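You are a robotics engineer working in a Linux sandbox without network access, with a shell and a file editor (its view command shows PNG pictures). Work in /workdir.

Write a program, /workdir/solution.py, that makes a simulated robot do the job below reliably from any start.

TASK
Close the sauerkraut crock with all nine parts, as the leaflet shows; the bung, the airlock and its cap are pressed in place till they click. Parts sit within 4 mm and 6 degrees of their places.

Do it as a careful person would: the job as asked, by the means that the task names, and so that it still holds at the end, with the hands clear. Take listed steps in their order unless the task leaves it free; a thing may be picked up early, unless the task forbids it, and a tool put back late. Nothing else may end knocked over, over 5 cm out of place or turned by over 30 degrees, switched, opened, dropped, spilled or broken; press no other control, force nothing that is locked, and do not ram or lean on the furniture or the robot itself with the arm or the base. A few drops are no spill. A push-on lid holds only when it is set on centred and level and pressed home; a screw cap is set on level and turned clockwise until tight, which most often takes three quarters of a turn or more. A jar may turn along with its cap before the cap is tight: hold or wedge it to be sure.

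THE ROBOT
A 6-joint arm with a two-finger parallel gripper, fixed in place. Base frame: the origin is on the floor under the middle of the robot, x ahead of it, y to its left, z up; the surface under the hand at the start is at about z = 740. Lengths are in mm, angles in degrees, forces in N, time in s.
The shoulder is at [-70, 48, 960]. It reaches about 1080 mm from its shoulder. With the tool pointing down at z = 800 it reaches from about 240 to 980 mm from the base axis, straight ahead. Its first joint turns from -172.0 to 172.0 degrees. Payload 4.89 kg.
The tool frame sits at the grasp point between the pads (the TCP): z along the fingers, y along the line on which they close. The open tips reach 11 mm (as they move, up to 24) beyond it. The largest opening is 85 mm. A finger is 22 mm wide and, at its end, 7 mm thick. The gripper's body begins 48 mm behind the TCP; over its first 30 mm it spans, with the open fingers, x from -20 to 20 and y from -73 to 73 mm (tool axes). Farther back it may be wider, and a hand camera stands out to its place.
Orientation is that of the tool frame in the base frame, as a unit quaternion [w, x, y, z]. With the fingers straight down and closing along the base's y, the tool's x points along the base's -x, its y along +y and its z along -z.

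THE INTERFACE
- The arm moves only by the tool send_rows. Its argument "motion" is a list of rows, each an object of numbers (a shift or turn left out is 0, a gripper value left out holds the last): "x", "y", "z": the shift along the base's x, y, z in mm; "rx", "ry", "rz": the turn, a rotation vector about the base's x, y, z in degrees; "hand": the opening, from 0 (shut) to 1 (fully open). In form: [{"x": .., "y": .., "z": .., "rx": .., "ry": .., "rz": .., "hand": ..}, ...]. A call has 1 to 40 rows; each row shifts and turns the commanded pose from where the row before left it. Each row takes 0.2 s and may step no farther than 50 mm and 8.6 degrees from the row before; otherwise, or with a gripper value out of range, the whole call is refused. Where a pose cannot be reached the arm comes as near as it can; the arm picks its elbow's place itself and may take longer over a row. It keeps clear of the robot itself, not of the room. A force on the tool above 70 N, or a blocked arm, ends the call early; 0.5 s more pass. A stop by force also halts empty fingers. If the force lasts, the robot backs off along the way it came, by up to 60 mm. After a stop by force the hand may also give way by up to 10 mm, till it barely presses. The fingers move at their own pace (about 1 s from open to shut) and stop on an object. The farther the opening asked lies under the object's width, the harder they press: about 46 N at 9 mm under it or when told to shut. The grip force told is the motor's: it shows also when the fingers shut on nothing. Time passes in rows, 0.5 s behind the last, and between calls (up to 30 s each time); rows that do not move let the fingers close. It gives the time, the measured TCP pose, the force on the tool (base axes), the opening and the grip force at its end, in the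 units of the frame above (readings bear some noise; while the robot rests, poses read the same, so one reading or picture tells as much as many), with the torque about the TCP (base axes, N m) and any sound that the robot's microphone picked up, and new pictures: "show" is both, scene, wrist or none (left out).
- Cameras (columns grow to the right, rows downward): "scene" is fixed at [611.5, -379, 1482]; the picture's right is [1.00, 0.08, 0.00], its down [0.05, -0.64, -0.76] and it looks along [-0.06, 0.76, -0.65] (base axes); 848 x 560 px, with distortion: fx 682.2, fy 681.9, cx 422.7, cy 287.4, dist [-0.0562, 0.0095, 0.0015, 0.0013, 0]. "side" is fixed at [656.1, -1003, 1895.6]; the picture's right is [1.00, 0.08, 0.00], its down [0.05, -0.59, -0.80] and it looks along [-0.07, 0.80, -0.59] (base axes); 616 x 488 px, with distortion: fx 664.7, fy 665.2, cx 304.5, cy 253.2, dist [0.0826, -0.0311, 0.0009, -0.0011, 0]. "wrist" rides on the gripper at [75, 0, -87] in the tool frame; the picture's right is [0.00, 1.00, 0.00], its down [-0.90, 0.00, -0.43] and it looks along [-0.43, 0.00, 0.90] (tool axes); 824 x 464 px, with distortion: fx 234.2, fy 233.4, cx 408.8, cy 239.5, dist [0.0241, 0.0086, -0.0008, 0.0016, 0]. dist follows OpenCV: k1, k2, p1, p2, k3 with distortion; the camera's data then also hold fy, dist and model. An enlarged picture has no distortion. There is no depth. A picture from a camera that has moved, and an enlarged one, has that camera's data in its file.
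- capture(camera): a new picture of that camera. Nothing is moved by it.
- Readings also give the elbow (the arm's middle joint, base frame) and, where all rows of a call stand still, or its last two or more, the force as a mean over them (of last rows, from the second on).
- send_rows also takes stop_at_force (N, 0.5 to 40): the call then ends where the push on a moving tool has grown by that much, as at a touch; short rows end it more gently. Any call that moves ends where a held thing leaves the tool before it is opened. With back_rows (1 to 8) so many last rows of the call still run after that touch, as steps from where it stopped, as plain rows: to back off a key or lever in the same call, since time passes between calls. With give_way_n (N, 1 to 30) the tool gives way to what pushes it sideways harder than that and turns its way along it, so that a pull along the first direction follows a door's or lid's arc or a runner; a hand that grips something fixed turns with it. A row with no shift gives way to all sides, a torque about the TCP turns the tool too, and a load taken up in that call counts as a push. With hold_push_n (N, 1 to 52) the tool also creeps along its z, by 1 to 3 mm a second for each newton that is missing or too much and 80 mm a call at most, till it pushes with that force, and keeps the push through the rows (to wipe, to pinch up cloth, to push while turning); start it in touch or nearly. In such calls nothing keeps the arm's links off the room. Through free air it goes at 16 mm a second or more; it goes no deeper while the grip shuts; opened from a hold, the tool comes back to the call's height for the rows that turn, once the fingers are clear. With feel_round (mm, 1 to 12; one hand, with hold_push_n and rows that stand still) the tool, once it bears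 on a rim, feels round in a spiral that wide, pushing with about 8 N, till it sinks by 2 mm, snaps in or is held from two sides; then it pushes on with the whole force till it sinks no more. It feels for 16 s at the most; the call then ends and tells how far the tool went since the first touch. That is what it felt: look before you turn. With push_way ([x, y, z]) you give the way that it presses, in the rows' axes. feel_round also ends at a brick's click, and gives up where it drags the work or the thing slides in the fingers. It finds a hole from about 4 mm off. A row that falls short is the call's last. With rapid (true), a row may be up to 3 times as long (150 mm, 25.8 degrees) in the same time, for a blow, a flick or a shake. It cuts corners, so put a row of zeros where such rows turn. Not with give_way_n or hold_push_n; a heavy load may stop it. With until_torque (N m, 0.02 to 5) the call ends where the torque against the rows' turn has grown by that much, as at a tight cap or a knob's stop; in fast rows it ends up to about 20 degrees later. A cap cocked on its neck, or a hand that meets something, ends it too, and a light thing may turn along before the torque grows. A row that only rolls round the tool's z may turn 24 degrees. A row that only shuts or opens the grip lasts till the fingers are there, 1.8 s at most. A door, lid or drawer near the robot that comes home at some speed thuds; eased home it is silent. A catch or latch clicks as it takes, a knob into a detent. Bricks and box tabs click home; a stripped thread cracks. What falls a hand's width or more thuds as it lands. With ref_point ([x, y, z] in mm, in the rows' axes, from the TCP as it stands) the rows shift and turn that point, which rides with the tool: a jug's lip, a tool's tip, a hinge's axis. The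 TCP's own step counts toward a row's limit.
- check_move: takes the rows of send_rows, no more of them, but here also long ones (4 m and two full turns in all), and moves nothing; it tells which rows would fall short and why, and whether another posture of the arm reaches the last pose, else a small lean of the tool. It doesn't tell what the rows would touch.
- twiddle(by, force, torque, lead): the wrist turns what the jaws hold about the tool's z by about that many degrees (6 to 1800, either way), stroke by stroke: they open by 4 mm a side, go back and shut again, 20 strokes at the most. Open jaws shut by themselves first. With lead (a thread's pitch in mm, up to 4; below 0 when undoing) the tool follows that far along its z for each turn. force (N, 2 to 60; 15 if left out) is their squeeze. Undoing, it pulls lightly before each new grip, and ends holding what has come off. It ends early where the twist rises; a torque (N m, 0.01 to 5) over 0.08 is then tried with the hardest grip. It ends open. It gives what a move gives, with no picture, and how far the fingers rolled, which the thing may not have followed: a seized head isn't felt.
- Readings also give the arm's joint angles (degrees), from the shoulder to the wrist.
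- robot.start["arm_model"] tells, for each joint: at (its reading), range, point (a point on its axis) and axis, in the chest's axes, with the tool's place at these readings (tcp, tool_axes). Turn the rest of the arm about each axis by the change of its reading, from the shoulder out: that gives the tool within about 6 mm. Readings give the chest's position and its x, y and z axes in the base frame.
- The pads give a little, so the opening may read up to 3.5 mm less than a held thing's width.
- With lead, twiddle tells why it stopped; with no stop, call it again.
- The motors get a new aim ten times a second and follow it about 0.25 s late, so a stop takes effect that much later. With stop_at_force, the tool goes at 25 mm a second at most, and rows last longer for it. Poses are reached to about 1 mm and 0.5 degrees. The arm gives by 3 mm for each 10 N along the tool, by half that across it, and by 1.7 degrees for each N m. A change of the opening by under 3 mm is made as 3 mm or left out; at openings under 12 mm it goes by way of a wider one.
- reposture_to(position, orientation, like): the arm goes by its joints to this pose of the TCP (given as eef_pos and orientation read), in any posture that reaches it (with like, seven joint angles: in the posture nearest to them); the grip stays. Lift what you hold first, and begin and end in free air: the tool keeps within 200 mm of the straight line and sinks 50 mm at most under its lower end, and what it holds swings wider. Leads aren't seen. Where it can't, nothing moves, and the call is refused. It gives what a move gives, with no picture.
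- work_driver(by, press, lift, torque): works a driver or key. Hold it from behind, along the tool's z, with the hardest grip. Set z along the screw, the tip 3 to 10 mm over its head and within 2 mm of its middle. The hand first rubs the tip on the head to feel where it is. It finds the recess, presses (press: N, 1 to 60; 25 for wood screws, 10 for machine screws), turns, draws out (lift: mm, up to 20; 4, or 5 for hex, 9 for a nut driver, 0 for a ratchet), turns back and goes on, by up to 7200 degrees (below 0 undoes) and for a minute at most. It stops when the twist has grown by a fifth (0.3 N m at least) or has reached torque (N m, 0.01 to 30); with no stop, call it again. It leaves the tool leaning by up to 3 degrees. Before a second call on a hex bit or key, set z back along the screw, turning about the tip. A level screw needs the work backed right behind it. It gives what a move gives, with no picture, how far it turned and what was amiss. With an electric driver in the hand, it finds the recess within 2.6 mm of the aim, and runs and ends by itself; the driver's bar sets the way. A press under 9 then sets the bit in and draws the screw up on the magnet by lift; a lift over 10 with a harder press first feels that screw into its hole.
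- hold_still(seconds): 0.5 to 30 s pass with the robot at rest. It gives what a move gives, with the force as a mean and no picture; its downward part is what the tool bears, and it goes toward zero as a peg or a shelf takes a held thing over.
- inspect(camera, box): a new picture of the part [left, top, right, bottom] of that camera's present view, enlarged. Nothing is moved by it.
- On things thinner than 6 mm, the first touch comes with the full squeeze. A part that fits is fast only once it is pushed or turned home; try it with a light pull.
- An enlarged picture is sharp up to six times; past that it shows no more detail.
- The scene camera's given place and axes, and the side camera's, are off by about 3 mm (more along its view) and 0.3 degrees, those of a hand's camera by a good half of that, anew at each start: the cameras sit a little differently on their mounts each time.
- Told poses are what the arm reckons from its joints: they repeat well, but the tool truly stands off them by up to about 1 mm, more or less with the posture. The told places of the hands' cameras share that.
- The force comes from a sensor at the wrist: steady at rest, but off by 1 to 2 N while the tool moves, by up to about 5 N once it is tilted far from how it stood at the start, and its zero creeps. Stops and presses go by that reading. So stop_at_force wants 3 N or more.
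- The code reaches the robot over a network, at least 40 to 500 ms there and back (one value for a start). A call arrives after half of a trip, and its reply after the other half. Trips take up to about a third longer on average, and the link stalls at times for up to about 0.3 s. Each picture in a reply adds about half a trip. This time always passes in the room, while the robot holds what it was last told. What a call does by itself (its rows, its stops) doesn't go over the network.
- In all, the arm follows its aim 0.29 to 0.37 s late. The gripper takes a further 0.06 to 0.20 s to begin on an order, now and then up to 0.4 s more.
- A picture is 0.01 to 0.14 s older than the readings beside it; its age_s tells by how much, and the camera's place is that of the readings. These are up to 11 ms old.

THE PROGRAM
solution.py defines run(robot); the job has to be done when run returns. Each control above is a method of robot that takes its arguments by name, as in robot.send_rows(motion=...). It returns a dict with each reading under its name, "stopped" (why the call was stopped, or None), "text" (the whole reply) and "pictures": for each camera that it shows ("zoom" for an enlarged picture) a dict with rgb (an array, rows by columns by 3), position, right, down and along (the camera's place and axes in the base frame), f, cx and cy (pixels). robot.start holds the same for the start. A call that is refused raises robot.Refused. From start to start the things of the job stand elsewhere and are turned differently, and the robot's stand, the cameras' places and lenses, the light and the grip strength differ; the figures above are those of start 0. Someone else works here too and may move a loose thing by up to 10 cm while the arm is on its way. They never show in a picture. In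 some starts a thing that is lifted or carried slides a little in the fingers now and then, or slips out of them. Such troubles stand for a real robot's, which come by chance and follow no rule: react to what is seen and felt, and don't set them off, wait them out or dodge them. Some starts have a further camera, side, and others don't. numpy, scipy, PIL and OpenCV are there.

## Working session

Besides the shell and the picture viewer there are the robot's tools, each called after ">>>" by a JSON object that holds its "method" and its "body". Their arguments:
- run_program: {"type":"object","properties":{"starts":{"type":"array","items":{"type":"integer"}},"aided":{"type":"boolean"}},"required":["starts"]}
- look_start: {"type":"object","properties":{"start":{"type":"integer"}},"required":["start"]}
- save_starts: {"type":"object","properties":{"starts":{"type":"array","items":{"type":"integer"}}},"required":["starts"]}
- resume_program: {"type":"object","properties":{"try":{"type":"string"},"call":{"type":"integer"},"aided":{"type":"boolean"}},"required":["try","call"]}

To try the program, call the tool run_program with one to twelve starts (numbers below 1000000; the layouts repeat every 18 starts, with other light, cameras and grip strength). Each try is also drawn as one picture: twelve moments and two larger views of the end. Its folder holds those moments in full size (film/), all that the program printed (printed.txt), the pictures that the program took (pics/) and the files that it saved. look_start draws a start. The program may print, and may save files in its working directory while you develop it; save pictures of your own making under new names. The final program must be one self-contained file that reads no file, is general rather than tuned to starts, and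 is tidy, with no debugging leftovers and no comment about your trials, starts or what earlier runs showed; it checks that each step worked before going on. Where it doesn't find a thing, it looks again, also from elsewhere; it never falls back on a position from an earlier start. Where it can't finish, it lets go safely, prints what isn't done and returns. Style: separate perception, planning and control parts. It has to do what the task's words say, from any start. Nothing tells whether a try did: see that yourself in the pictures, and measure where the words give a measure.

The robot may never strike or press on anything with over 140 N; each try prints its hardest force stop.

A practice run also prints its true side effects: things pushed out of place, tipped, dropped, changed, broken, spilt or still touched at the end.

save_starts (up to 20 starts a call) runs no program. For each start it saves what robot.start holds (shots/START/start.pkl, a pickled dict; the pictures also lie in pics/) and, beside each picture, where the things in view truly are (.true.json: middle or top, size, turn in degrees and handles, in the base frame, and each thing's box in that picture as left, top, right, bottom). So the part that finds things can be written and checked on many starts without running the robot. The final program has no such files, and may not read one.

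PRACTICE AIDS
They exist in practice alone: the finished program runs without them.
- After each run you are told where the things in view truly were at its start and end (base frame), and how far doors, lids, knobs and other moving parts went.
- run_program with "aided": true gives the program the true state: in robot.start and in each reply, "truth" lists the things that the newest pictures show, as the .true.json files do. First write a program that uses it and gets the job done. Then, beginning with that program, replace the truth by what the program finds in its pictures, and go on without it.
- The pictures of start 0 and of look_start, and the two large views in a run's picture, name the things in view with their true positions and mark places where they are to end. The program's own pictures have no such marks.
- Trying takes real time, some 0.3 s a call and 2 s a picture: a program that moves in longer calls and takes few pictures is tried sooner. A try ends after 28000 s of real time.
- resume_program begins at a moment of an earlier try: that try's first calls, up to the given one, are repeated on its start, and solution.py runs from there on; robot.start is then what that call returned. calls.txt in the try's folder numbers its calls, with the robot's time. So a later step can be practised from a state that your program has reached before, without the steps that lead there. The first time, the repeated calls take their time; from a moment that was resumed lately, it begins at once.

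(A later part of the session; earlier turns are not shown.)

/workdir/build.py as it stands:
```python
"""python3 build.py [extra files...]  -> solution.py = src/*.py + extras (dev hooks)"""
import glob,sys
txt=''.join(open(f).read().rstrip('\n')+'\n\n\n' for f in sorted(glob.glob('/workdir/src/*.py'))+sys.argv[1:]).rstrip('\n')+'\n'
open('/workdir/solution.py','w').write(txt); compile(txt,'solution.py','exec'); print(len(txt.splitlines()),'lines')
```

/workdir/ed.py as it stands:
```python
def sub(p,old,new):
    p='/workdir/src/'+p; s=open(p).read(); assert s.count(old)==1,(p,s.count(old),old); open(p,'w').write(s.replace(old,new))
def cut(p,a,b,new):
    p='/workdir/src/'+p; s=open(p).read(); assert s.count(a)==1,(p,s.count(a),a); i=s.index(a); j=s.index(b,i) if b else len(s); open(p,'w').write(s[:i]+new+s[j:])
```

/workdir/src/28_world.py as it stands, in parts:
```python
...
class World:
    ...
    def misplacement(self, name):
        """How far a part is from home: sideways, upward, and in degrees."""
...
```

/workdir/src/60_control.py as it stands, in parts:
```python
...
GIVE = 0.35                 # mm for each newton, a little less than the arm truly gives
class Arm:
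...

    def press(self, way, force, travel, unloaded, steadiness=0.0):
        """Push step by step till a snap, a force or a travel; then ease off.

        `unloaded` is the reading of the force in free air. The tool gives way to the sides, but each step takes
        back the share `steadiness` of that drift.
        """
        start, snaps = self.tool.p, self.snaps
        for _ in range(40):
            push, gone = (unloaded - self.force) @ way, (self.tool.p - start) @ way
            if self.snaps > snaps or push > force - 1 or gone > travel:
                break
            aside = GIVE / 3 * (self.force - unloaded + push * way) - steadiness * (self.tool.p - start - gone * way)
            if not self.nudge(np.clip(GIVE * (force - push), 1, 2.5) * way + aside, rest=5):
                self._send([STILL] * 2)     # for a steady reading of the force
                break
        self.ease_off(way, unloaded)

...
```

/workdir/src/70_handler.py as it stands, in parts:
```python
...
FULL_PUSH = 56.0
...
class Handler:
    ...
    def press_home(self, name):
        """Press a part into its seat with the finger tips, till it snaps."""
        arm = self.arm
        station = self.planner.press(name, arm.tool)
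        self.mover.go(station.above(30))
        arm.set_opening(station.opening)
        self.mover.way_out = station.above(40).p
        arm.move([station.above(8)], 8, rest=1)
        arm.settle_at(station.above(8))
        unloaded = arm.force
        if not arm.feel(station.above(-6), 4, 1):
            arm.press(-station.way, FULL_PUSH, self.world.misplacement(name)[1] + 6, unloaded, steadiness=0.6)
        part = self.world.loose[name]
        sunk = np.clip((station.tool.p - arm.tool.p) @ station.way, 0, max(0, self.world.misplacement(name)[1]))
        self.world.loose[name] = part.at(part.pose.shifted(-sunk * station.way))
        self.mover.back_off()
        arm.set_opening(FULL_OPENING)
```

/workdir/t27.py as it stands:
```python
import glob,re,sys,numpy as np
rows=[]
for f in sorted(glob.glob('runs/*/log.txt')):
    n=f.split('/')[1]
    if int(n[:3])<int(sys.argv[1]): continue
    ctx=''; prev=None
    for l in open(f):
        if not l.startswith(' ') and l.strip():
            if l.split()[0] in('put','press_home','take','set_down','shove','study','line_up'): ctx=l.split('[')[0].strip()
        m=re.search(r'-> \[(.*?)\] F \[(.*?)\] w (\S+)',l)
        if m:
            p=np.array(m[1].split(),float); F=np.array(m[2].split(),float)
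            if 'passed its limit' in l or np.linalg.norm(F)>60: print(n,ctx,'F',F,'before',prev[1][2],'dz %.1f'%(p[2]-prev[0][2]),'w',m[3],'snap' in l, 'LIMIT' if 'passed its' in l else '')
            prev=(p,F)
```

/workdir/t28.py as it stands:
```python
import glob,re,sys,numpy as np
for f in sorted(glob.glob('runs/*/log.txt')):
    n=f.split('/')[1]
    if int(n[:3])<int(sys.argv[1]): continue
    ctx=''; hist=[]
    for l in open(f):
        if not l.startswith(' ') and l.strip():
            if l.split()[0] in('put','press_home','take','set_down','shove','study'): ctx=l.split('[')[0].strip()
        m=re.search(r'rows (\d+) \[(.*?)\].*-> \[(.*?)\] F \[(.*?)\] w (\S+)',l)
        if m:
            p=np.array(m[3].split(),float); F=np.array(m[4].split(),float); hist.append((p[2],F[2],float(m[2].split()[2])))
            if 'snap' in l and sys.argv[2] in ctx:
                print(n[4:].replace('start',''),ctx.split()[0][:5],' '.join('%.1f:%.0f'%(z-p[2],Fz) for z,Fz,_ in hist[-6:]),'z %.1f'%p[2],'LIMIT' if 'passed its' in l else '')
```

```bash
cd /workdir && python3 - <<'E'
from ed import *
sub('60_control.py','''    def press(self, way, force, travel, unloaded, steadiness=0.0):
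        """Push step by step till a snap, a force or a travel; then ease off.

        `unloaded` is the reading of the force in free air. The tool gives way to the sides, but each step takes
        back the share `steadiness` of that drift.
        """''','''    def press(self, way, force, travel, unloaded, steadiness=0.0, step=2.5, rest=5):
        """Push step by step till a snap, a force or a travel; then ease off.

        `unloaded` is the reading of the force in free air. The tool gives way to the sides, but each step takes
        back the share `steadiness` of that drift. A step is `step` mm at most, and `rest` still rows follow it.
        """''')
sub('60_control.py','''np.clip(GIVE * (force - push), 1, 2.5) * way + aside, rest=5):''','''np.clip(GIVE * (force - push), 1, step) * way + aside, rest):''')
sub('70_handler.py','''        """Press a part into its seat with the finger tips, till it snaps."""''','''        """Press a part into its seat with the finger tips, till it snaps. A slow push makes it snap more softly."""''')
sub('70_handler.py','''            arm.press(-station.way, FULL_PUSH, self.world.misplacement(name)[1] + 6, unloaded, steadiness=0.6)
''','''            travel = self.world.misplacement(name)[1] + 6
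            arm.press(-station.way, FULL_PUSH, travel, unloaded, steadiness=0.6, step=1.4, rest=16)
''')
E
awk 'length>120{print FILENAME": "FNR}' src/*.py; grep -n "sits badly" -B28 runs/051_start138/log.txt | cut -c1-210 | head -60; cat src/65_lookout.py
```

```text
98-confirm weight 1 [call 51, cpu 62]
99-  fit32 fit_body weight v [25, 26, 27, 28] 0.68 [0.6, 0.65, 0.71, 0.77] mid [461.9 425.1 762.8] tilt 11.0 yaw -153.8 moved [ 0.6 -0.2  1.9] 0.4deg
100-   #54 t111.2 rows 2 [0. 0. 0.] hand 30.0  -> [453.4 416.1 850.3] F [0.3 0.3 0.7] w 30.40 0.10  
101-   #55 t112.7 rows 3 [  3.2   3.  -18.1]   -> [456.3 418.7 831.7] F [0.2 0.1 0.4] w 30.40 0.10  
102-   #56 t115.4 rows 10 [  4.5   6.5 -38.9]  {'stop_at_force': 6} -> [461.5 425.4 792.9] F [0.3 0.2 0.5] w 30.40 0.10  
103-   #57 t116.7 rows 3 [-0.5 -0.2 -0. ]   -> [461.4 425.4 792.8] F [0.4 0.  0.5] w 30.40 0.00  
104-   #58 t118.7 rows 3 [0. 0. 0.] hand 2.0  -> [461.2 425.3 792.9] F [ 0.3 -0.3  0.7] w 12.10 47.40  
105-   #59 t120.0 rows 3 [-2.  -2.8 17.7]   -> [458.9 422.5 810.7] F [ 0.   0.1 -2.1] w 12.10 47.60  
106-   #60 t121.7 rows 5 [-4.5 -6.4 41.1]   -> [454.5 416.5 852.3] F [-0.   0.1 -1.6] w 12.10 47.20  
107-put weight 1 [call 60, cpu 62]
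108-line_up weight 1 [call 60, cpu 62]
109-   #61 t127.2 rows 23 [ 145.8 -118.5   75.3]   -> [600.5 297.5 927.4] F [ 0.3  0.2 -1.8] w 12.10 47.20  
110-see_at_seat weight 1 [call 61, cpu 62]
111-  fit33 fit_body other v [29, 30] 0.68 [0.69, 0.66] mid [585.  292.6 800.5] tilt 7.1 yaw 115.5 moved [-0.2  0.4  0.2] 0.2deg
112-  fit34 fit_body weight v [29, 30] 0.76 [0.77, 0.75] mid [607.9 297.8 900. ] tilt 7.0 yaw -64.3 moved [0.1 0.5 1.8] 0.9deg
113-   #64 t129.2 rows 4 [  2.5   2.3 -19. ]   -> [603.3 299.7 908.4] F [ 0.   0.  -1.5] w 12.10 47.60  
114-   #65 t133.5 rows 18 [  4.9   5.4 -42.4]  {'stop_at_force': 4} -> [608.  305.4 865.5] F [ 0.1 -0.3 -1.6] w 12.10 46.90  
115-   #66 t136.4 rows 14 [  1.8   1.4 -13.3]  {'stop_at_force': 4} -> [609.6 305.9 858.1] F [ 0.   0.1 -1.3] w 12.10 47.80 TOUCH 
116-   #67 t137.8 rows 2 [0. 0. 0.] hand 21.0  -> [609.7 305.8 858.1] F [ 0.  -0.1  0.2] w 21.20 0.00  
117-   #68 t139.3 rows 4 [-2.2 -2.2 17.7]   -> [606.7 304.2 875.2] F [ 0.  -0.2 -0.1] w 21.20 0.10  
118-   #69 t141.4 rows 7 [-10.  -11.   85.4]   -> [597.  293.2 961.1] F [0.5 0.1 0.2] w 21.20 0.10  
119-   #70 t143.4 rows 2 [0. 0. 0.] hand 85.0  -> [597.  293.2 961.1] F [ 0.7  0.1 -0.1] w 85.10 0.00  
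120-secure weight 1 [call 70, cpu 62]
121-see_at_seat weight 1 [call 70, cpu 62]
122-  fit35 fit_body other v [31, 32] 0.65 [0.65, 0.66] mid [585.2 292.3 800.3] tilt 7.0 yaw 115.5 moved [ 0.1 -0.3 -0.2] 0.1deg
123-  fit36 fit_body weight v [31, 32] 0.75 [0.68, 0.83] mid [615.9 307.7 826.7] tilt 6.8 yaw -64.7 moved [-0.7  1.3 -3.9] 0.2deg
124-  fit37 fit_body weight v [31, 32] 0.73 [0.68, 0.8] mid [615.9 307.7 826.7] tilt 6.9 yaw -64.7 moved [-0.  0. -0.] 0.2deg
125-   => weight 1 True [ 1.1 -3.8  0.2]
126:TROUBLE in secure it sits badly
127:PRINT weight 1: it sits badly
128:recover weight 1 it sits badly [call 72, cpu 63]
# ======================================================================================
# Skills: looking from the right places
# ======================================================================================

CLOSE = COARSE[1:] + FINE
OVERVIEW_SHIFTS = ((0, 0), (90, 70), (-90, -70))    # along and across the mat, so that each round sees from elsewhere


class CrockMoved(Trouble):
    """The crock isn't seen where it was."""


class Missed(Trouble):
    """A part isn't where it was thought to be."""


class Lookout:
    """Moves the hand camera about, and keeps the world's picture up to date."""

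    def __init__(self, world, eyes, planner, mover):
        self.world, self.eyes, self.planner, self.mover, self.arm = world, eyes, planner, mover, mover.arm
        self.shifts = itertools.cycle(OVERVIEW_SHIFTS)
        self.close_looks = []   # (name, the camera's place)

    def overviews(self):
        """Pictures of the whole work area, from four places over the mat."""
        mat, views = self.world.fixed["mat"].pose @ Pose(p=(*next(self.shifts), 0)), []
        stops = sorted((-330, -110, 110, 330), reverse=bool(mat.local(self.arm.tool.p)[0] > 0))
        for i, along in enumerate(stops):
            self.mover.go(self.planner.viewpoint(mat.apply((along, -55, 0)), 480, self.arm.tool,
                                                 lambda tool: 9 * (1 - abs(tool.R[:, 1] @ mat.R[:, 0]))), 290)
            if not self.eyes.is_calibrated:
                self.eyes.calibrate_wrist(views)
            for near, far in ((-310, -60), (-60, 200)):
                views.append(self.eyes.picture("wrist", mat.apply([(along, near, 0), (along, far, 0)]), 0.8))
            along = stops[i - 2] * 1.15
            views.append(self.eyes.picture("scene", mat.apply(
                [(along + a, b, 0) for a in (-140, 140) for b in (-300, 190)]), 1.5))
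        return views

    def survey(self):
        """Find the mat, the leaflet and the loose things."""
        whole = self.eyes.picture("scene", slack=3)
        mat = find_mat(whole) or find_mat(self.eyes.picture("wrist"))
        if mat is None:
            raise Trouble("the work board isn't in sight")
        self.world.fixed["mat"] = mat
        self.identify(self.overviews(), whole)

    def identify(self, views, whole):
        """Large and plain things come first: they set the scene camera, and aren't then taken for the others."""
        world = self.world
        wrist, scene = ([view for view in views if view.camera == camera] for camera in ("wrist", "scene"))
        world.fixed["mat"] = fit_body(wrist, world.fixed["mat"], (6, 6, 0), 0, 1, ((14, 3, 30),) + ROUGH).body
        self.eyes.balance([*views, whole], world.fixed["mat"])
        leaflet = find_leaflet([*views, whole], world.fixed["mat"])
        if leaflet is not None:
            world.fixed["leaflet"] = leaflet
        for name in ("crock", "lid", "plate", "seal", "cap", "bung"):
            self.spot(name, wrist)
        if len(world.loose) > 2:
            self.eyes.calibrate_scene(scene, list(world.loose.values()))
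        for name in ("crock", "lid", "plate", "seal", "weight 1", "weight 2", "cap", "bung", "airlock"):
            self.spot(name, views)
        cloth = find_cloth(views, self.world)
        if cloth is not None:
            self.world.fixed["cloth"] = cloth
        for name in ("holder", "float"):
            self.spot(name, views)

    def spot(self, name, views):
        """Find a thing anywhere in the views; tell whether it was found."""
        world = self.world
        perches = [world.loose[other] for other in world.members("crock") if name in world.handled]
        fit = find(views, kind_of(name), world, world.hiders(*world.members(name)), perches)
        if fit is None:
            return False
        self._update(name, fit.body)
        return True

    def _update(self, name, body):
        if name == "crock" and name in self.world.loose:
            old = self.world.loose[name].pose
            self.world.move_crock(body.pose @ Pose(turn(Z, 0 if old.R[:, 0] @ body.pose.R[:, 0] > 0 else 180)))
        else:
            self.world.loose[name] = body

    def review(self, name, views):
        """Find those other parts anew that no longer lie where they did."""
        world = self.world
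        for other in [part for part in ORDER if part in world.loose and part not in (name, world.held, *world.seated)]:
            fit = fit_body(views, world.loose[other], 3, 5, 0, ROUGH, world.hiders(other, name))
            if fit.scores and fit.score < FAIR:
                del world.loose[other]
                self.spot(other, views)

    def _sweeps(self, name, last):
        """Views to search in: around the place where a thing was last, and then of the whole table."""
        world = self.world
        if last is not None:
            place = np.r_[last.middle[:2], world.ground(last.middle) + 20]
            self.mover.go(self.planner.viewpoint(place, 400, self.arm.tool), 130)
            around = place + [(x, y, 0) for x in (-150, 150) for y in (-150, 150)]
            yield [self.eyes.picture("wrist", around, 0.6), self.eyes.picture("scene", around, 1.2)]
        views = self.overviews()
        self.review(name, views)
        yield views
        if "cloth" in world.fixed:      # it may have been taken for a piece of the cloth
            cloth = world.fixed.pop("cloth")
            yield views
            world.fixed["cloth"] = cloth

    def search(self, name):
        """Look for a thing till a close look bears a find out, and give the views of that look."""
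        last = self.world.loose.get(name)
        for views in self._sweeps(name, last):
            for _ in range(3):
                if not self.spot(name, views):
                    break
                try:
                    return self.study(name, SURE)
                except Trouble:
                    self._update(name, last or self.world.loose[name])
        raise Missed("it isn't in sight")

    def study(self, name, least_score):
        """Take a close look at a loose thing, each time from elsewhere, and give the views that show it."""
        world, kind = self.world, kind_of(name)
        body = world.shell() if name == "crock" else world.loose[name]

        def taste(tool):
            eye = tool.apply(CAMERA_PLACE)
            repeats = sum(length(eye - earlier) < 70 for other, earlier in self.close_looks if other == name)
            return repeats + 12 * (50 < body.tilt < 130) * abs(abs(tool.R @ SIGHT @ body.pose.axis) - 0.65)

        distance = max(200, 2.6 * world.loose[name].shape.radius) + (130 if world.held else 0)
        self.mover.go(self.planner.viewpoint(body.middle, distance, self.arm.tool, taste,
                                             world.hiders(*world.members(name))))
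        views = [self.eyes.close_up("wrist", [body], 16), self.eyes.close_up("scene", [body], 16, 1.2)]
        self.close_looks.append((name, views[0].pose.p))
        if world.held:
            for view in views:
                view.blockers.append(world.loose[world.held])
        hiders = world.hiders("cloth", *world.members(name))
        guesses = guesses_at(body.pose.apply(heart(kind)), kind, world)
        fit = recognise(views, kind, [guesses[0].at(body.pose), *guesses], hiders, CLOSE)
        if kind == "weight" and name in world.handled:
            fit = right_side_up(views, fit, guesses, hiders, CLOSE)
        is_unmoved = length(fit.body.middle - world.loose[name].middle) < 5
        if fit.score < least_score or not (is_unmoved or is_credible(fit, views, kind, hiders)):
            world.mirages.append((kind, world.loose[name].middle))
            raise Trouble("it isn't where it was")
        self._update(name, fit.body)
        return views

    def find_and_study(self, name, is_lost=False):
        if name in self.world.loose and not is_lost:
            try:
                return self.study(name, FAIR)
            except Trouble as trouble:
                print(f"{name}: {trouble}; looking again")
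        return self.search(name)

    def study_neighbours(self, name):
        """Look again at the parts that may have been moved up to one."""
        for other in self.world.neighbours(name, 130):
            with contextlib.suppress(Trouble):
                self.find_and_study(other)

    def study_crock(self):
        """Measure the crock from two sides."""
        views = self.find_and_study("crock")
        shell, first = self.world.shell(), views[0].pose.p
        self.mover.go(self.planner.viewpoint(shell.middle + 30 * Z, 390 if self.world.held else 260, self.arm.tool,
                                             lambda tool: -length(tool.apply(CAMERA_PLACE) - first) / 60))
        views.append(self.eyes.close_up("wrist", [shell], 8))
        self._measure_crock(views, 2, 2, 2)

    def _measure_crock(self, views, shift, tilt, spin):
        """Fit the crock with what closes it, and set the scene camera (the second view) by it."""
        world = self.world
        fit = fit_body(views, world.shell(), shift, tilt, spin, CLOSE, world.hiders(*world.members("crock")))
        if fit.score < SURE:
            raise CrockMoved("the crock isn't where it was")
        world.move_crock(fit.body.pose)
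        if fit.scores.get(views[1], 0) > SURE:
            self.eyes.correct("scene", Pose(p=-fit.shifts[views[1]]), views[1:2])
            views[1].slack = 0.25

    def confirm(self, name, views):
        """A last look at a part under the hand; gives how far it lies from where it was thought to."""
        body = self.world.loose[name]
        fresh = [self.eyes.close_up("wrist", [body], 8, 0.1), self.eyes.close_up("scene", [body], 12, 1.2)]
        fit = fit_body(views + fresh, body, 2, 3, 0 if body.shape.is_round else 2, FINE, self.world.hiders(name))
        if max([fit.scores[view] for view in fresh if view in fit.scores] or [1]) < min(SURE, 0.6 * fit.score):
            raise Missed("it has been moved")
        if right_way_round(views + fresh, fit, kind_of(name), FINE, self.world.hiders(name), 5) is not fit:
            raise Trouble("it lies the other way round")
        self.world.loose[name] = fit.body
        return fit.body.pose @ body.pose.inverse()

    def see_at_seat(self, name):
        """Measure a part that is over or in its seat, and its support in the same pictures."""
        world, support = self.world, SEATS[kind_of(name)].support
        part, base = world.loose[name], world.loose[support]
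        mouth = Body(SHAPES["cap"], base.pose @ along_axis(base.shape.height - 16))
        shown = [part, mouth if support in ("lid", "bung") else base]
        views = [self.eyes.close_up("wrist", shown, 7, 0.05), self.eyes.close_up("scene", shown, 9, 0.6)]
        self._measure_crock(views, (2, 2, 0.8), 0.7, 0.5)
        if support != "crock":
            fit = fit_body(views, world.loose[support], 0.7, 0.7, 0, FINE, world.hiders(support))
            if fit.score > FAIR:
                world.loose[support] = fit.body

        shape = part.shape
        if world.held == "bung":
            part = Body(Squashed(shape, min(1.0, (self.arm.opening + 0.5) / shape.size[1])), part.pose)
        spin = 0 if shape.is_round else 2
        fit = fit_body(views, part, 2.5, 4, spin, CLOSE, world.hiders(name))
        if fit.score < FAIR:
            wide = fit_body(views, part, 6, 10, 3 * spin, ((18, 3, 60),) + COARSE + FINE, world.hiders(name))
            fit = max(fit, wide, key=lambda one: one.score)
        if world.held:
            fit = right_way_round(views, fit, kind_of(name), FINE, world.hiders(name), 15)
        elif fit.score >= SURE:
            # Pictures tell little about a small tilt: take the part as lying flat where that fits as well.
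            flat = fit.body.pose.turned(swing(fit.body.pose.axis, world.loose[support].pose.axis), fit.body.middle)
            flat = fit_body(views, fit.body.at(flat), 1.5, 0.3, spin, FINE, world.hiders(name))
            fit = flat if flat.score > 0.94 * fit.score else fit
        if fit.score < SURE:
            return False
        world.loose[name] = Body(shape, fit.body.pose)
        return True
```

```bash
cd /workdir && cat x_fault.py; python3 build.py x_log.py x_fault.py
```

```text
# ---- practice only: let go of each part once on its way ----
_RNG=np.random.default_rng(int(time.time()*1e6)%2**31); _DROPPED={}; _ARMED=[None]
_line_up=Handler.line_up
def _lu(self,name):
    if _DROPPED.get(name,0)<DROPS.get(name,1): _ARMED[0]=name
    try: return _line_up(self,name)
    finally: _ARMED[0]=None
Handler.line_up=_lu
_move=Arm.move
def _mv(self,poses,pace=45.0,rest=3):
    if _ARMED[0] and pace==45.0:
        name=_ARMED[0]; _ARMED[0]=None; _DROPPED[name]=_DROPPED.get(name,0)+1
        rows=[dict(r) for r in self._rows(poses,pace)]; k=int(len(rows)*_RNG.uniform(0.15,0.85))
        rows[k]['hand']=min(1,(self.opening+30)/85); self._send(rows[:k+3]+[STILL]*3); say('INJECT',name,k,len(rows))
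        raise Trouble('let go')
    return _move(self,poses,pace,rest)
Arm.move=_mv
DROPS={'cap':2,'float':2,'bung':2}
def _print(*a):
    if 'let go' not in a[0] and 'looking again' not in a[0]: __import__('builtins').print(*a)
# ---- practice only: the crock is believed to be elsewhere, once, as if it had been moved ----
_SHIFT_AT=[ORDER[int(_RNG.integers(9))]]
_put=Handler.put
def _pt(self,name,is_retry):
    if _SHIFT_AT[0]==name and _DROPPED.get(name,0)>=DROPS.get(name,1):
        _SHIFT_AT[0]=None; W=self.world; c=W.loose['crock'].pose; d=_RNG.uniform(25,95)*heading(_RNG.uniform(0,360))
        W.move_crock(c.shifted(d)); say('INJECT crock',name,d)
    return _put(self,name,is_retry)
Handler.put=_pt
2505 lines
```

```bash
cd /workdir && sed -i "s/^DROPS={'cap':2,'float':2,'bung':2}/DROPS={n:0 for n in ORDER}; DROPS.update({ORDER[i]:1 for i in _RNG.choice(9,3,replace=False)})/" x_fault.py && python3 build.py x_log.py x_fault.py
```

```text
2505 lines
```

>>> {"method": "run_program", "body": {"starts": [19,20,21,23,24,28,29,31], "aided": true}}

```text
start 19: the program ran to its end; ended at 975 s after 450 calls; force stops 0; side effects: none; picture: runs/058_start19/film.png
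truly, at the start (base frame, mm): sauerkraut crock middle [523.0, 523.0, 804.0], turned -45.0 degrees; press plate middle [444.0, 699.0, 770.0], turned -45.0 degrees; half-moon weight middle [379.0, 481.0, 769.0], turned -55.0 degrees; half-moon weight middle [366.0, 826.0, 769.0], turned -45.0 degrees; crock seal middle [218.0, 653.0, 757.0], turned -123.0 degrees; crock lid middle [775.0, 468.0, 770.0], turned -126.0 degrees; airlock float middle [597.0, 219.0, 757.0], turned 94.0 degrees; rubber bung middle [768.0, 153.0, 764.0], turned 113.0 degrees; airlock middle [683.0, 219.0, 770.0], turned -139.0 degrees; airlock cap middle [637.0, 265.0, 758.0], turned 166.0 degrees; green work board middle [544.0, 502.0, 754.0], turned -45.0 degrees
truly, at the end (base frame, mm): sauerkraut crock middle [524.0, 523.0, 804.0], turned -45.0 degrees; press plate middle [524.0, 523.0, 825.0], turned 174.0 degrees; half-moon weight middle [550.0, 547.0, 830.0], turned -46.0 degrees; half-moon weight middle [499.0, 498.0, 830.0], turned 134.0 degrees; crock seal middle [524.0, 523.0, 857.0], turned -147.0 degrees; crock lid middle [523.0, 522.0, 874.0], turned -176.0 degrees; airlock float middle [524.0, 522.0, 929.0], turned 112.0 degrees; rubber bung middle [523.0, 522.0, 893.0], turned 114.0 degrees; airlock middle [523.0, 522.0, 919.0], turned -149.0 degrees; airlock cap middle [523.0, 522.0, 951.0], turned -14.0 degrees; green work board middle [545.0, 502.0, 754.0], turned -45.0 degrees
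plate: the crock isn't where it was
float: the fingers didn't close on it as they should
The crock is closed.

start 20: the program ran to its end; ended at 834 s after 444 calls; force stops 0; side effects: none; picture: runs/058_start20/film.png
truly, at the start (base frame, mm): sauerkraut crock middle [417.0, 559.0, 804.0], turned -45.0 degrees; press plate middle [338.0, 734.0, 770.0], turned -45.0 degrees; half-moon weight middle [264.0, 446.0, 763.0], turned 29.0 degrees; half-moon weight middle [260.0, 861.0, 769.0], turned -45.0 degrees; crock seal middle [166.0, 746.0, 757.0], turned -45.0 degrees; crock lid middle [691.0, 431.0, 770.0], turned -106.0 degrees; airlock float middle [483.0, 243.0, 757.0], turned 15.0 degrees; rubber bung middle [661.0, 149.0, 754.0], turned -139.0 degrees; airlock middle [568.0, 345.0, 770.0], turned -66.0 degrees; airlock cap middle [594.0, 188.0, 758.0], turned 20.0 degrees; green work board middle [438.0, 537.0, 754.0], turned -45.0 degrees; crock leaflet middle [473.0, 841.0, 873.0], turned -45.0 degrees
truly, at the end (base frame, mm): sauerkraut crock middle [417.0, 559.0, 804.0], turned -45.0 degrees; press plate middle [418.0, 559.0, 825.0], turned -63.0 degrees; half-moon weight middle [392.0, 534.0, 830.0], turned 135.0 degrees; half-moon weight middle [441.0, 585.0, 830.0], turned -45.0 degrees; crock seal middle [418.0, 559.0, 857.0], turned -66.0 degrees; crock lid middle [416.0, 559.0, 874.0], turned -101.0 degrees; airlock float middle [418.0, 557.0, 929.0], turned 122.0 degrees; rubber bung middle [416.0, 559.0, 893.0], turned 92.0 degrees; airlock middle [416.0, 559.0, 919.0], turned 13.0 degrees; airlock cap middle [416.0, 559.0, 951.0], turned 105.0 degrees; green work board middle [438.0, 537.0, 754.0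], turned -45.0 degrees; crock leaflet middle [473.0, 841.0, 873.0], turned -45.0 degrees
weight 2: stopped in row 4: the held thing left the tool; the commanded pose is now the measured one
weight 2: the crock isn't where it was
float: stopped in row 10: the held thing left the tool; the commanded pose is now the measured one
The crock is closed.

start 21: the program ran to its end; ended at 1207 s after 548 calls; force stops 0; side effects: none; picture: runs/058_start21/film.png
truly, at the start (base frame, mm): sauerkraut crock middle [597.0, 550.0, 804.0], turned 87.0 degrees; press plate middle [515.0, 769.0, 770.0], turned -45.0 degrees; half-moon weight middle [363.0, 550.0, 762.0], turned -134.0 degrees; half-moon weight middle [437.0, 897.0, 769.0], turned -45.0 degrees; crock seal middle [343.0, 781.0, 757.0], turned -45.0 degrees; crock lid middle [896.0, 373.0, 770.0], turned -68.0 degrees; airlock float middle [687.0, 391.0, 769.0], turned -106.0 degrees; rubber bung middle [820.0, 262.0, 764.0], turned 139.0 degrees; airlock middle [763.0, 126.0, 758.0], turned 67.0 degrees; airlock cap middle [622.0, 303.0, 746.0], turned 33.0 degrees
truly, at the end (base frame, mm): sauerkraut crock middle [597.0, 550.0, 804.0], turned 87.0 degrees; press plate middle [599.0, 551.0, 825.0], turned -49.0 degrees; half-moon weight middle [633.0, 548.0, 830.0], turned -93.0 degrees; half-moon weight middle [562.0, 553.0, 830.0], turned 87.0 degrees; crock seal middle [597.0, 551.0, 857.0], turned -30.0 degrees; crock lid middle [598.0, 552.0, 874.0], turned -147.0 degrees; airlock float middle [597.0, 552.0, 929.0], turned 135.0 degrees; rubber bung middle [598.0, 552.0, 893.0], turned 164.0 degrees; airlock middle [598.0, 552.0, 919.0], turned 19.0 degrees; airlock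 cap middle [598.0, 552.0, 951.0], turned -118.0 degrees
plate: the fingers didn't close on it as they should
weight 1: there is no way to take it or to push it free
weight 1: the fingers met something
weight 1: there is no way to take it or to push it free
weight 1: there is no way to take it or to push it free
cap: the crock isn't where it was
The crock is closed.

start 23: the program ran to its end; ended at 1390 s after 461 calls; force stops 0; side effects: none; picture: runs/058_start23/film.png
truly, at the start (base frame, mm): sauerkraut crock middle [531.0, 473.0, 804.0], turned -29.0 degrees; press plate middle [479.0, 734.0, 770.0], turned -45.0 degrees; half-moon weight middle [384.0, 617.0, 769.0], turned -45.0 degrees; half-moon weight middle [402.0, 861.0, 769.0], turned -45.0 degrees; crock seal middle [308.0, 746.0, 757.0], turned -45.0 degrees; crock lid middle [872.0, 449.0, 770.0], turned -16.0 degrees; airlock float middle [668.0, 191.0, 757.0], turned -13.0 degrees; rubber bung middle [644.0, 255.0, 752.0], turned -147.0 degrees; airlock middle [708.0, 350.0, 770.0], turned 5.0 degrees; airlock cap middle [616.0, 111.0, 746.0], turned 23.0 degrees
truly, at the end (base frame, mm): sauerkraut crock middle [531.0, 473.0, 804.0], turned -29.0 degrees; press plate middle [531.0, 473.0, 825.0], turned -24.0 degrees; half-moon weight middle [517.0, 697.0, 777.0], turned -13.0 degrees; half-moon weight middle [424.0, 609.0, 769.0], turned -60.0 degrees; crock seal middle [305.0, 723.0, 757.0], turned -54.0 degrees; crock lid middle [872.0, 449.0, 770.0], turned -16.0 degrees; airlock float middle [668.0, 191.0, 757.0], turned -13.0 degrees; rubber bung middle [644.0, 255.0, 752.0], turned -147.0 degrees; airlock middle [708.0, 350.0, 770.0], turned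 5.0 degrees; airlock cap middle [616.0, 111.0, 746.0], turned 23.0 degrees
plate: stopped in row 5: the held thing left the tool; the commanded pose is now the measured one
weight 1: stopped in row 5: the held thing left the tool; the commanded pose is now the measured one
weight 1: stopped in row 5: the held thing left the tool; the commanded pose is now the measured one
weight 1: it isn't in sight
weight 1: it isn't in sight
weight 1: it isn't in sight
weight 1: the fingers didn't close on it as they should
weight 1: it isn't in sight
weight 1: it isn't in sight
weight 1: the fingers met something
Stopping: gave up on the weight 1.
Not done: weight 1, weight 2, seal, lid, bung, airlock, float, cap.

start 24: the program ran to its end; ended at 707 s after 309 calls; force stops 0; side effects: none; picture: runs/058_start24/film.png
truly, at the start (base frame, mm): sauerkraut crock middle [558.0, 443.0, 804.0], turned -45.0 degrees; press plate middle [479.0, 663.0, 770.0], turned -45.0 degrees; half-moon weight middle [486.0, 282.0, 761.0], turned 98.0 degrees; half-moon weight middle [401.0, 791.0, 769.0], turned -45.0 degrees; crock seal middle [307.0, 675.0, 757.0], turned -45.0 degrees; crock lid middle [891.0, 379.0, 768.0], turned -54.0 degrees; airlock float middle [696.0, 311.0, 769.0], turned 86.0 degrees; rubber bung middle [651.0, 279.0, 764.0], turned -97.0 degrees; airlock middle [528.0, 209.0, 758.0], turned -5.0 degrees; airlock cap middle [675.0, 46.0, 746.0], turned -3.0 degrees; checked towel middle [179.0, 845.0, 764.0], its own corners [[46.0, 833.0, 745.0], [157.0, 831.0, 741.0], [257.0, 934.0, 741.0], [280.0, 792.0, 742.0]], 16% lying open
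truly, at the end (base frame, mm): sauerkraut crock middle [558.0, 444.0, 804.0], turned -46.0 degrees; press plate middle [558.0, 445.0, 825.0], turned -85.0 degrees; half-moon weight middle [533.0, 418.0, 830.0], turned 135.0 degrees; half-moon weight middle [583.0, 469.0, 830.0], turned -45.0 degrees; crock seal middle [558.0, 446.0, 857.0], turned -25.0 degrees; crock lid middle [354.0, 608.0, 770.0], turned -111.0 degrees; airlock float middle [696.0, 311.0, 769.0], turned 86.0 degrees; rubber bung middle [651.0, 280.0, 764.0], turned -97.0 degrees; airlock middle [528.0, 209.0, 758.0], turned -5.0 degrees; airlock cap middle [675.0, 46.0, 746.0], turned -3.0 degrees; checked towel middle [179.0, 845.0, 764.0], its own corners [[46.0, 833.0, 745.0], [157.0, 831.0, 741.0], [257.0, 934.0, 741.0], [280.0, 792.0, 742.0]], 16% lying open
lid: the crock isn't where it was
lid: it doesn't go in
lid: it doesn't go in
lid: it doesn't go in
lid: it doesn't go in
lid: it doesn't go in
lid: it doesn't go in
lid: it doesn't go in
lid: it doesn't go in
Stopping: gave up on the lid.
Not done: lid, bung, airlock, float, cap.

start 28: the program ran to its end; ended at 1197 s after 287 calls; force stops 0; side effects: none; picture: runs/058_start28/film.png
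truly, at the start (base frame, mm): sauerkraut crock middle [573.0, 499.0, 804.0], turned 65.0 degrees; press plate middle [515.0, 769.0, 770.0], turned -45.0 degrees; half-moon weight middle [419.0, 653.0, 769.0], turned -45.0 degrees; half-moon weight middle [437.0, 897.0, 769.0], turned -45.0 degrees; crock seal middle [343.0, 781.0, 757.0], turned -45.0 degrees; crock lid middle [896.0, 516.0, 768.0], turned -82.0 degrees; airlock float middle [728.0, 222.0, 757.0], turned -114.0 degrees; rubber bung middle [819.0, 242.0, 764.0], turned -145.0 degrees; airlock middle [640.0, 316.0, 758.0], turned -147.0 degrees; airlock cap middle [785.0, 300.0, 758.0], turned 61.0 degrees
truly, at the end (base frame, mm): sauerkraut crock middle [573.0, 499.0, 804.0], turned 65.0 degrees; press plate middle [558.0, 568.0, 874.0], turned -61.0 degrees; half-moon weight middle [419.0, 653.0, 769.0], turned -45.0 degrees; half-moon weight middle [437.0, 897.0, 769.0], turned -45.0 degrees; crock seal middle [343.0, 781.0, 757.0], turned -45.0 degrees; crock lid middle [896.0, 516.0, 768.0], turned -82.0 degrees; airlock float middle [728.0, 222.0, 757.0], turned -114.0 degrees; rubber bung middle [819.0, 242.0, 764.0], turned -145.0 degrees; airlock middle [640.0, 316.0, 758.0], turned -147.0 degrees; airlock cap middle [785.0, 300.0, 758.0], turned 61.0 degrees
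plate: it isn't in sight
plate: it isn't in sight
plate: it isn't in sight
plate: it isn't in sight
plate: it isn't in sight
plate: it isn't in sight
plate: it isn't in sight
plate: it isn't in sight
plate: it isn't in sight
Stopping: gave up on the plate.
Not done: plate, weight 1, weight 2, seal, lid, bung, airlock, float, cap.

start 29: the program ran to its end; ended at 1111 s after 473 calls; force stops 0; side effects: none; picture: runs/058_start29/film.png
truly, at the start (base frame, mm): sauerkraut crock middle [410.0, 388.0, 804.0], turned -52.0 degrees; press plate middle [373.0, 699.0, 770.0], turned -45.0 degrees; half-moon weight middle [234.0, 511.0, 765.0], turned 76.0 degrees; half-moon weight middle [295.0, 826.0, 769.0], turned -45.0 degrees; crock seal middle [155.0, 665.0, 757.0], turned -33.0 degrees; crock lid middle [729.0, 475.0, 768.0], turned 110.0 degrees; airlock float middle [502.0, 214.0, 757.0], turned -174.0 degrees; rubber bung middle [588.0, 332.0, 764.0], turned -83.0 degrees; airlock middle [707.0, 231.0, 772.0], turned 131.0 degrees; airlock cap middle [680.0, 127.0, 758.0], turned 128.0 degrees
truly, at the end (base frame, mm): sauerkraut crock middle [410.0, 388.0, 804.0], turned -52.0 degrees; press plate middle [410.0, 389.0, 825.0], turned -16.0 degrees; half-moon weight middle [383.0, 366.0, 830.0], turned 129.0 degrees; half-moon weight middle [437.0, 410.0, 830.0], turned -51.0 degrees; crock seal middle [410.0, 388.0, 857.0], turned -131.0 degrees; crock lid middle [410.0, 388.0, 874.0], turned 128.0 degrees; airlock float middle [411.0, 387.0, 929.0], turned -47.0 degrees; rubber bung middle [410.0, 388.0, 893.0], turned -51.0 degrees; airlock middle [410.0, 388.0, 919.0], turned 14.0 degrees; airlock cap middle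 [410.0, 388.0, 951.0], turned -173.0 degrees
float: the crock isn't where it was
The crock is closed.

start 31: the program ran to its end; ended at 1397 s after 545 calls; force stops 0; side effects: none; picture: runs/058_start31/film.png
truly, at the start (base frame, mm): sauerkraut crock middle [523.0, 453.0, 804.0], turned -45.0 degrees; press plate middle [444.0, 628.0, 770.0], turned -45.0 degrees; half-moon weight middle [439.0, 271.0, 757.0], turned 23.0 degrees; half-moon weight middle [366.0, 755.0, 769.0], turned -45.0 degrees; crock seal middle [272.0, 640.0, 757.0], turned -45.0 degrees; crock lid middle [826.0, 367.0, 768.0], turned 81.0 degrees; airlock float middle [680.0, 204.0, 769.0], turned 131.0 degrees; rubber bung middle [763.0, 76.0, 764.0], turned -137.0 degrees; airlock middle [647.0, 65.0, 758.0], turned 107.0 degrees; airlock cap middle [573.0, 196.0, 756.0], turned 101.0 degrees; green work board middle [544.0, 431.0, 754.0], turned -45.0 degrees
truly, at the end (base frame, mm): sauerkraut crock middle [523.0, 453.0, 804.0], turned -45.0 degrees; press plate middle [523.0, 453.0, 825.0], turned 91.0 degrees; half-moon weight middle [499.0, 428.0, 830.0], turned 135.0 degrees; half-moon weight middle [549.0, 478.0, 830.0], turned -46.0 degrees; crock seal middle [524.0, 452.0, 857.0], turned -83.0 degrees; crock lid middle [525.0, 453.0, 874.0], turned 59.0 degrees; airlock float middle [524.0, 453.0, 929.0], turned -177.0 degrees; rubber bung middle [525.0, 453.0, 893.0], turned -31.0 degrees; airlock middle [525.0, 453.0, 919.0], turned -41.0 degrees; airlock cap middle [525.0, 453.0, 951.0], turned 73.0 degrees; green work board middle [545.0, 431.0, 754.0], turned -45.0 degrees
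plate: the crock isn't where it was
weight 2: the fingers didn't close on it as they should
bung: stopped in row 7: the held thing left the tool; the commanded pose is now the measured one
float: stopped in row 10: the held thing left the tool; the commanded pose is now the measured one
The crock is closed.
```

```bash
cd /workdir; python3 t27.py 58; python3 t28.py 58 bung; grep -n "INJECT\|=> \|PRINT" runs/058_start24/log.txt | cut -c1-150 | head -40; n=$(grep -n "PRINT lid: the crock" runs/058_start24/log.txt | head -1 | cut -d: -f1); sed -n "$n,+48p" runs/058_start24/log.txt | cut -c1-200
```

```text
19 press 4.1:22 3.8:25 3.7:27 3.3:29 3.1:32 0.0:33 z 931.9 
20 press 4.7:14 4.4:16 4.2:19 3.8:21 3.5:23 0.0:22 z 931.5 
21 press 4.7:26 4.4:29 4.2:31 3.9:32 3.8:34 0.0:35 z 930.9 
29 press 4.8:21 4.5:23 4.1:24 4.0:27 3.5:29 0.0:24 z 931.4 
31 press 4.7:18 4.5:20 4.3:22 4.0:25 3.7:26 0.0:24 z 932.0 
89:   => plate True [ 1.8 -1.   0.3]
111:INJECT weight 1 4 9
113:PRINT weight 1: let go
155:   => weight 1 True [ 0.4 -0.7  0.3]
192:   => weight 2 True [ 0.4 -0.4  0.3]
204:   => weight 1 True [ 0.5 -0.3  0. ]
210:   => weight 1 True [ 0.5 -0.3  0. ]
231:INJECT seal 3 13
233:PRINT seal: let go
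274:   => seal True [0.4 0.3 0.1]
296:INJECT lid 10 20
298:PRINT lid: let go
323:INJECT crock lid [-14.6  34.1   0. ]
330:PRINT lid: the crock isn't where it was
352:PRINT lid: it doesn't go in
376:PRINT lid: it doesn't go in
393:PRINT lid: it doesn't go in
409:PRINT lid: it doesn't go in
425:PRINT lid: it doesn't go in
446:PRINT lid: it doesn't go in
464:PRINT lid: it doesn't go in
480:PRINT lid: it doesn't go in
482:PRINT Stopping: gave up on the lid.
495:PRINT Not done: lid, bung, airlock, float, cap.
PRINT lid: the crock isn't where it was
recover lid the crock isn't where it was [call 198, cpu 110]
study_crock [call 198, cpu 110]
study crock [call 198, cpu 110]
   #199 t446.2 rows 13 [-30.1  40.6 150. ]   -> [ 513.   518.1 1079.5] F [-0.3 -0.1 -4.9] w 44.20 51.80  
  fit73 recognise crock v [79, 80] 0.48 [0.66, 0.46] mid [555.9 453.7 792.4] tilt 1.2 yaw 135.0 
   #202 t452.8 rows 17 [ 168.5 -295.5 -130.5]   -> [680.6 222.8 948.6] F [ 3.8 -0.9 -3.4] w 44.20 51.80  
  fit74 fit_body other v [79, 80, 81] 0.47 [0.48, 0.47] mid [555.8 452.  797.6] tilt 1.1 yaw 135.0 moved [-0.1 -1.6  1.5] 0.2deg
put lid [call 203, cpu 112]
line_up lid [call 203, cpu 112]
   #204 t457.9 rows 16 [-124.   227.1  -28.2]   -> [556.5 448.8 920.5] F [ 0.7 -0.3 -4.8] w 44.20 51.50  
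see_at_seat lid [call 204, cpu 112]
  fit75 fit_body other v [82, 83] 0.60 [0.65, 0.59] mid [558.1 450.2 797.6] tilt 0.7 yaw 134.7 moved [ 2.3 -1.8  0.1] 1.6deg
  fit76 fit_body lid v [82, 83] 0.59 [0.64, 0.55] mid [556.3 449.4 897.3] tilt 1.2 yaw 96.1 moved [ 0.   0.7 -0.1] 0.2deg
   #207 t461.1 rows 4 [  0.3   1.4 -17.9]   -> [556.7 450.5 904.1] F [ 0.5 -1.7  0.6] w 44.20 51.50  
   #208 t462.8 rows 3 [ 0.1 -0.2 -1.1]   -> [556.7 450.1 902.9] F [ 1.1 -1.7  1.1] w 44.20 51.40  
   #209 t464.5 rows 22 [  0.5   0.1 -21.3]  {'stop_at_force': 4} -> [556.7 449.8 902. ] F [ 1.   0.6 -2.1] w 44.20 51.50 TOUCH 
   #210 t471.6 rows 5 [0. 0. 0.]  {'hold_push_n': 10, 'push_way': array([ 0., -0., -1.]), 'feel_round': 3} -> [556.8 446.9 897.1] F [ 0.1 -2.5  3.1] w 44.20 51.70 stopped in row 5: it sank and bears a
   #211 t473.2 rows 3 [-0.1 -0.1  1.2]   -> [556.7 447.5 898.8] F [ 0.2 -0.2 -4.9] w 44.20 50.90  
   #212 t474.9 rows 3 [-0.1  0.2 -2.1]   -> [556.7 447.3 897. ] F [-0.1 -0.5 -1.8] w 44.20 51.10  
   #213 t476.5 rows 3 [-0.1  0.1 -1. ]   -> [556.6 447.2 897. ] F [-0.2 -0.4  0. ] w 44.20 51.90  
TROUBLE in put it doesn't go in
PRINT lid: it doesn't go in
recover lid it doesn't go in [call 213, cpu 112]
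   #214 t478.1 rows 3 [-0.1  2.3 17.8]   -> [556.3 450.  913. ] F [ 0.  -0.1 -5.1] w 44.20 51.60  
   #215 t479.8 rows 3 [0.1 0.3 7.6]   -> [556.4 449.9 920.7] F [ 0.3 -0.4 -5.2] w 44.20 51.50  
put lid [call 215, cpu 112]
line_up lid [call 215, cpu 112]
   #216 t482.2 rows 6 [ 0.   0.4 -0.1]   -> [556.1 450.9 920.1] F [ 0.3  0.2 -4.9] w 44.20 51.60  
see_at_seat lid [call 216, cpu 112]
  fit77 fit_body other v [84, 85] 0.60 [0.77, 0.49] mid [557.8 447.2 799.3] tilt 0.8 yaw 134.5 moved [-0.2 -3.   1.7] 0.6deg
  fit78 fit_body lid v [84, 85] 0.58 [0.59, 0.56] mid [556.3 450.4 897.1] tilt 0.8 yaw 94.9 moved [-0.1 -0.6  0.2] 1.0deg
   #219 t485.7 rows 4 [  0.7  -1.8 -16.1]   -> [557.  448.9 904.6] F [ 0.6 -0.5 -4.4] w 44.20 51.40  
   #220 t487.3 rows 3 [-0.2  0.2 -0.4]   -> [557.1 448.9 904.3] F [ 0.5 -0.5 -3.6] w 44.20 51.40  
   #221 t489.0 rows 3 [-0.3  0.2 -0.2]   -> [557.1 448.8 904.3] F [ 0.7 -0.7 -3.3] w 44.20 51.00  
   #222 t490.6 rows 3 [-0.3  0.2 -0.2]   -> [556.8 448.9 904.5] F [ 2.5 -2.6 -2.7] w 44.20 50.90  
   #223 t492.5 rows 22 [  0.3  -0.2 -21.5]  {'stop_at_force': 4} -> [557.1 448.7 902.7] F [ 1.  -2.4 -3.4] w 44.20 51.30 TOUCH 
   #224 t504.5 rows 5 [0. 0. 0.]  {'hold_push_n': 10, 'push_way': array([ 0., -0., -1.]), 'feel_round': 3} -> [554.4 441.5 896.6] F [-0.1 -1.1  3.1] w 43.50 51.20 stopped in row 5: it sank and bears a
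   #225 t506.2 rows 3 [-0.3  0.2  2.6]   -> [555.3 440.5 899.2] F [ 0.6 -0.4 -5. ] w 43.50 50.80  
   #226 t507.8 rows 3 [-0.2  0.2 -0.8]   -> [555.  440.6 899. ] F [ 2.8  0.3 -4.2] w 43.50 50.90  
   #227 t509.5 rows 3 [ 0.   0.3 -0.5]   -> [554.9 441.  898.4] F [ 0.9  0.1 -4.4] w 43.50 50.40  
   #228 t511.1 rows 3 [-0.2  0.3 -0.6]   -> [554.7 442.1 897.7] F [ 0.1 -0.3 -5.1] w 43.50 51.00  
   #229 t512.8 rows 3 [-0.3  0.3 -0.8]   -> [554.2 442.  896.7] F [ 1.2 -0.2 -4.5] w 43.50 50.60  
   #230 t514.4 rows 3 [-0.1  0.3 -0.6]   -> [554.3 442.1 896.4] F [ 0.2 -0.1 -3.7] w 43.50 51.00  
   #231 t516.0 rows 3 [-0.3  0.3 -0.3]   -> [554.1 442.1 896.5] F [ 2.7  0.6 -3.1] w 43.50 51.30  
TROUBLE in put it doesn't go in
PRINT lid: it doesn't go in
recover lid it doesn't go in [call 231, cpu 113]
   #232 t517.7 rows 3 [ 1.6  5.  17.2]   -> [555.1 447.6 912.6] F [-0.5 -0.1 -5. ] w 43.50 51.40  
```

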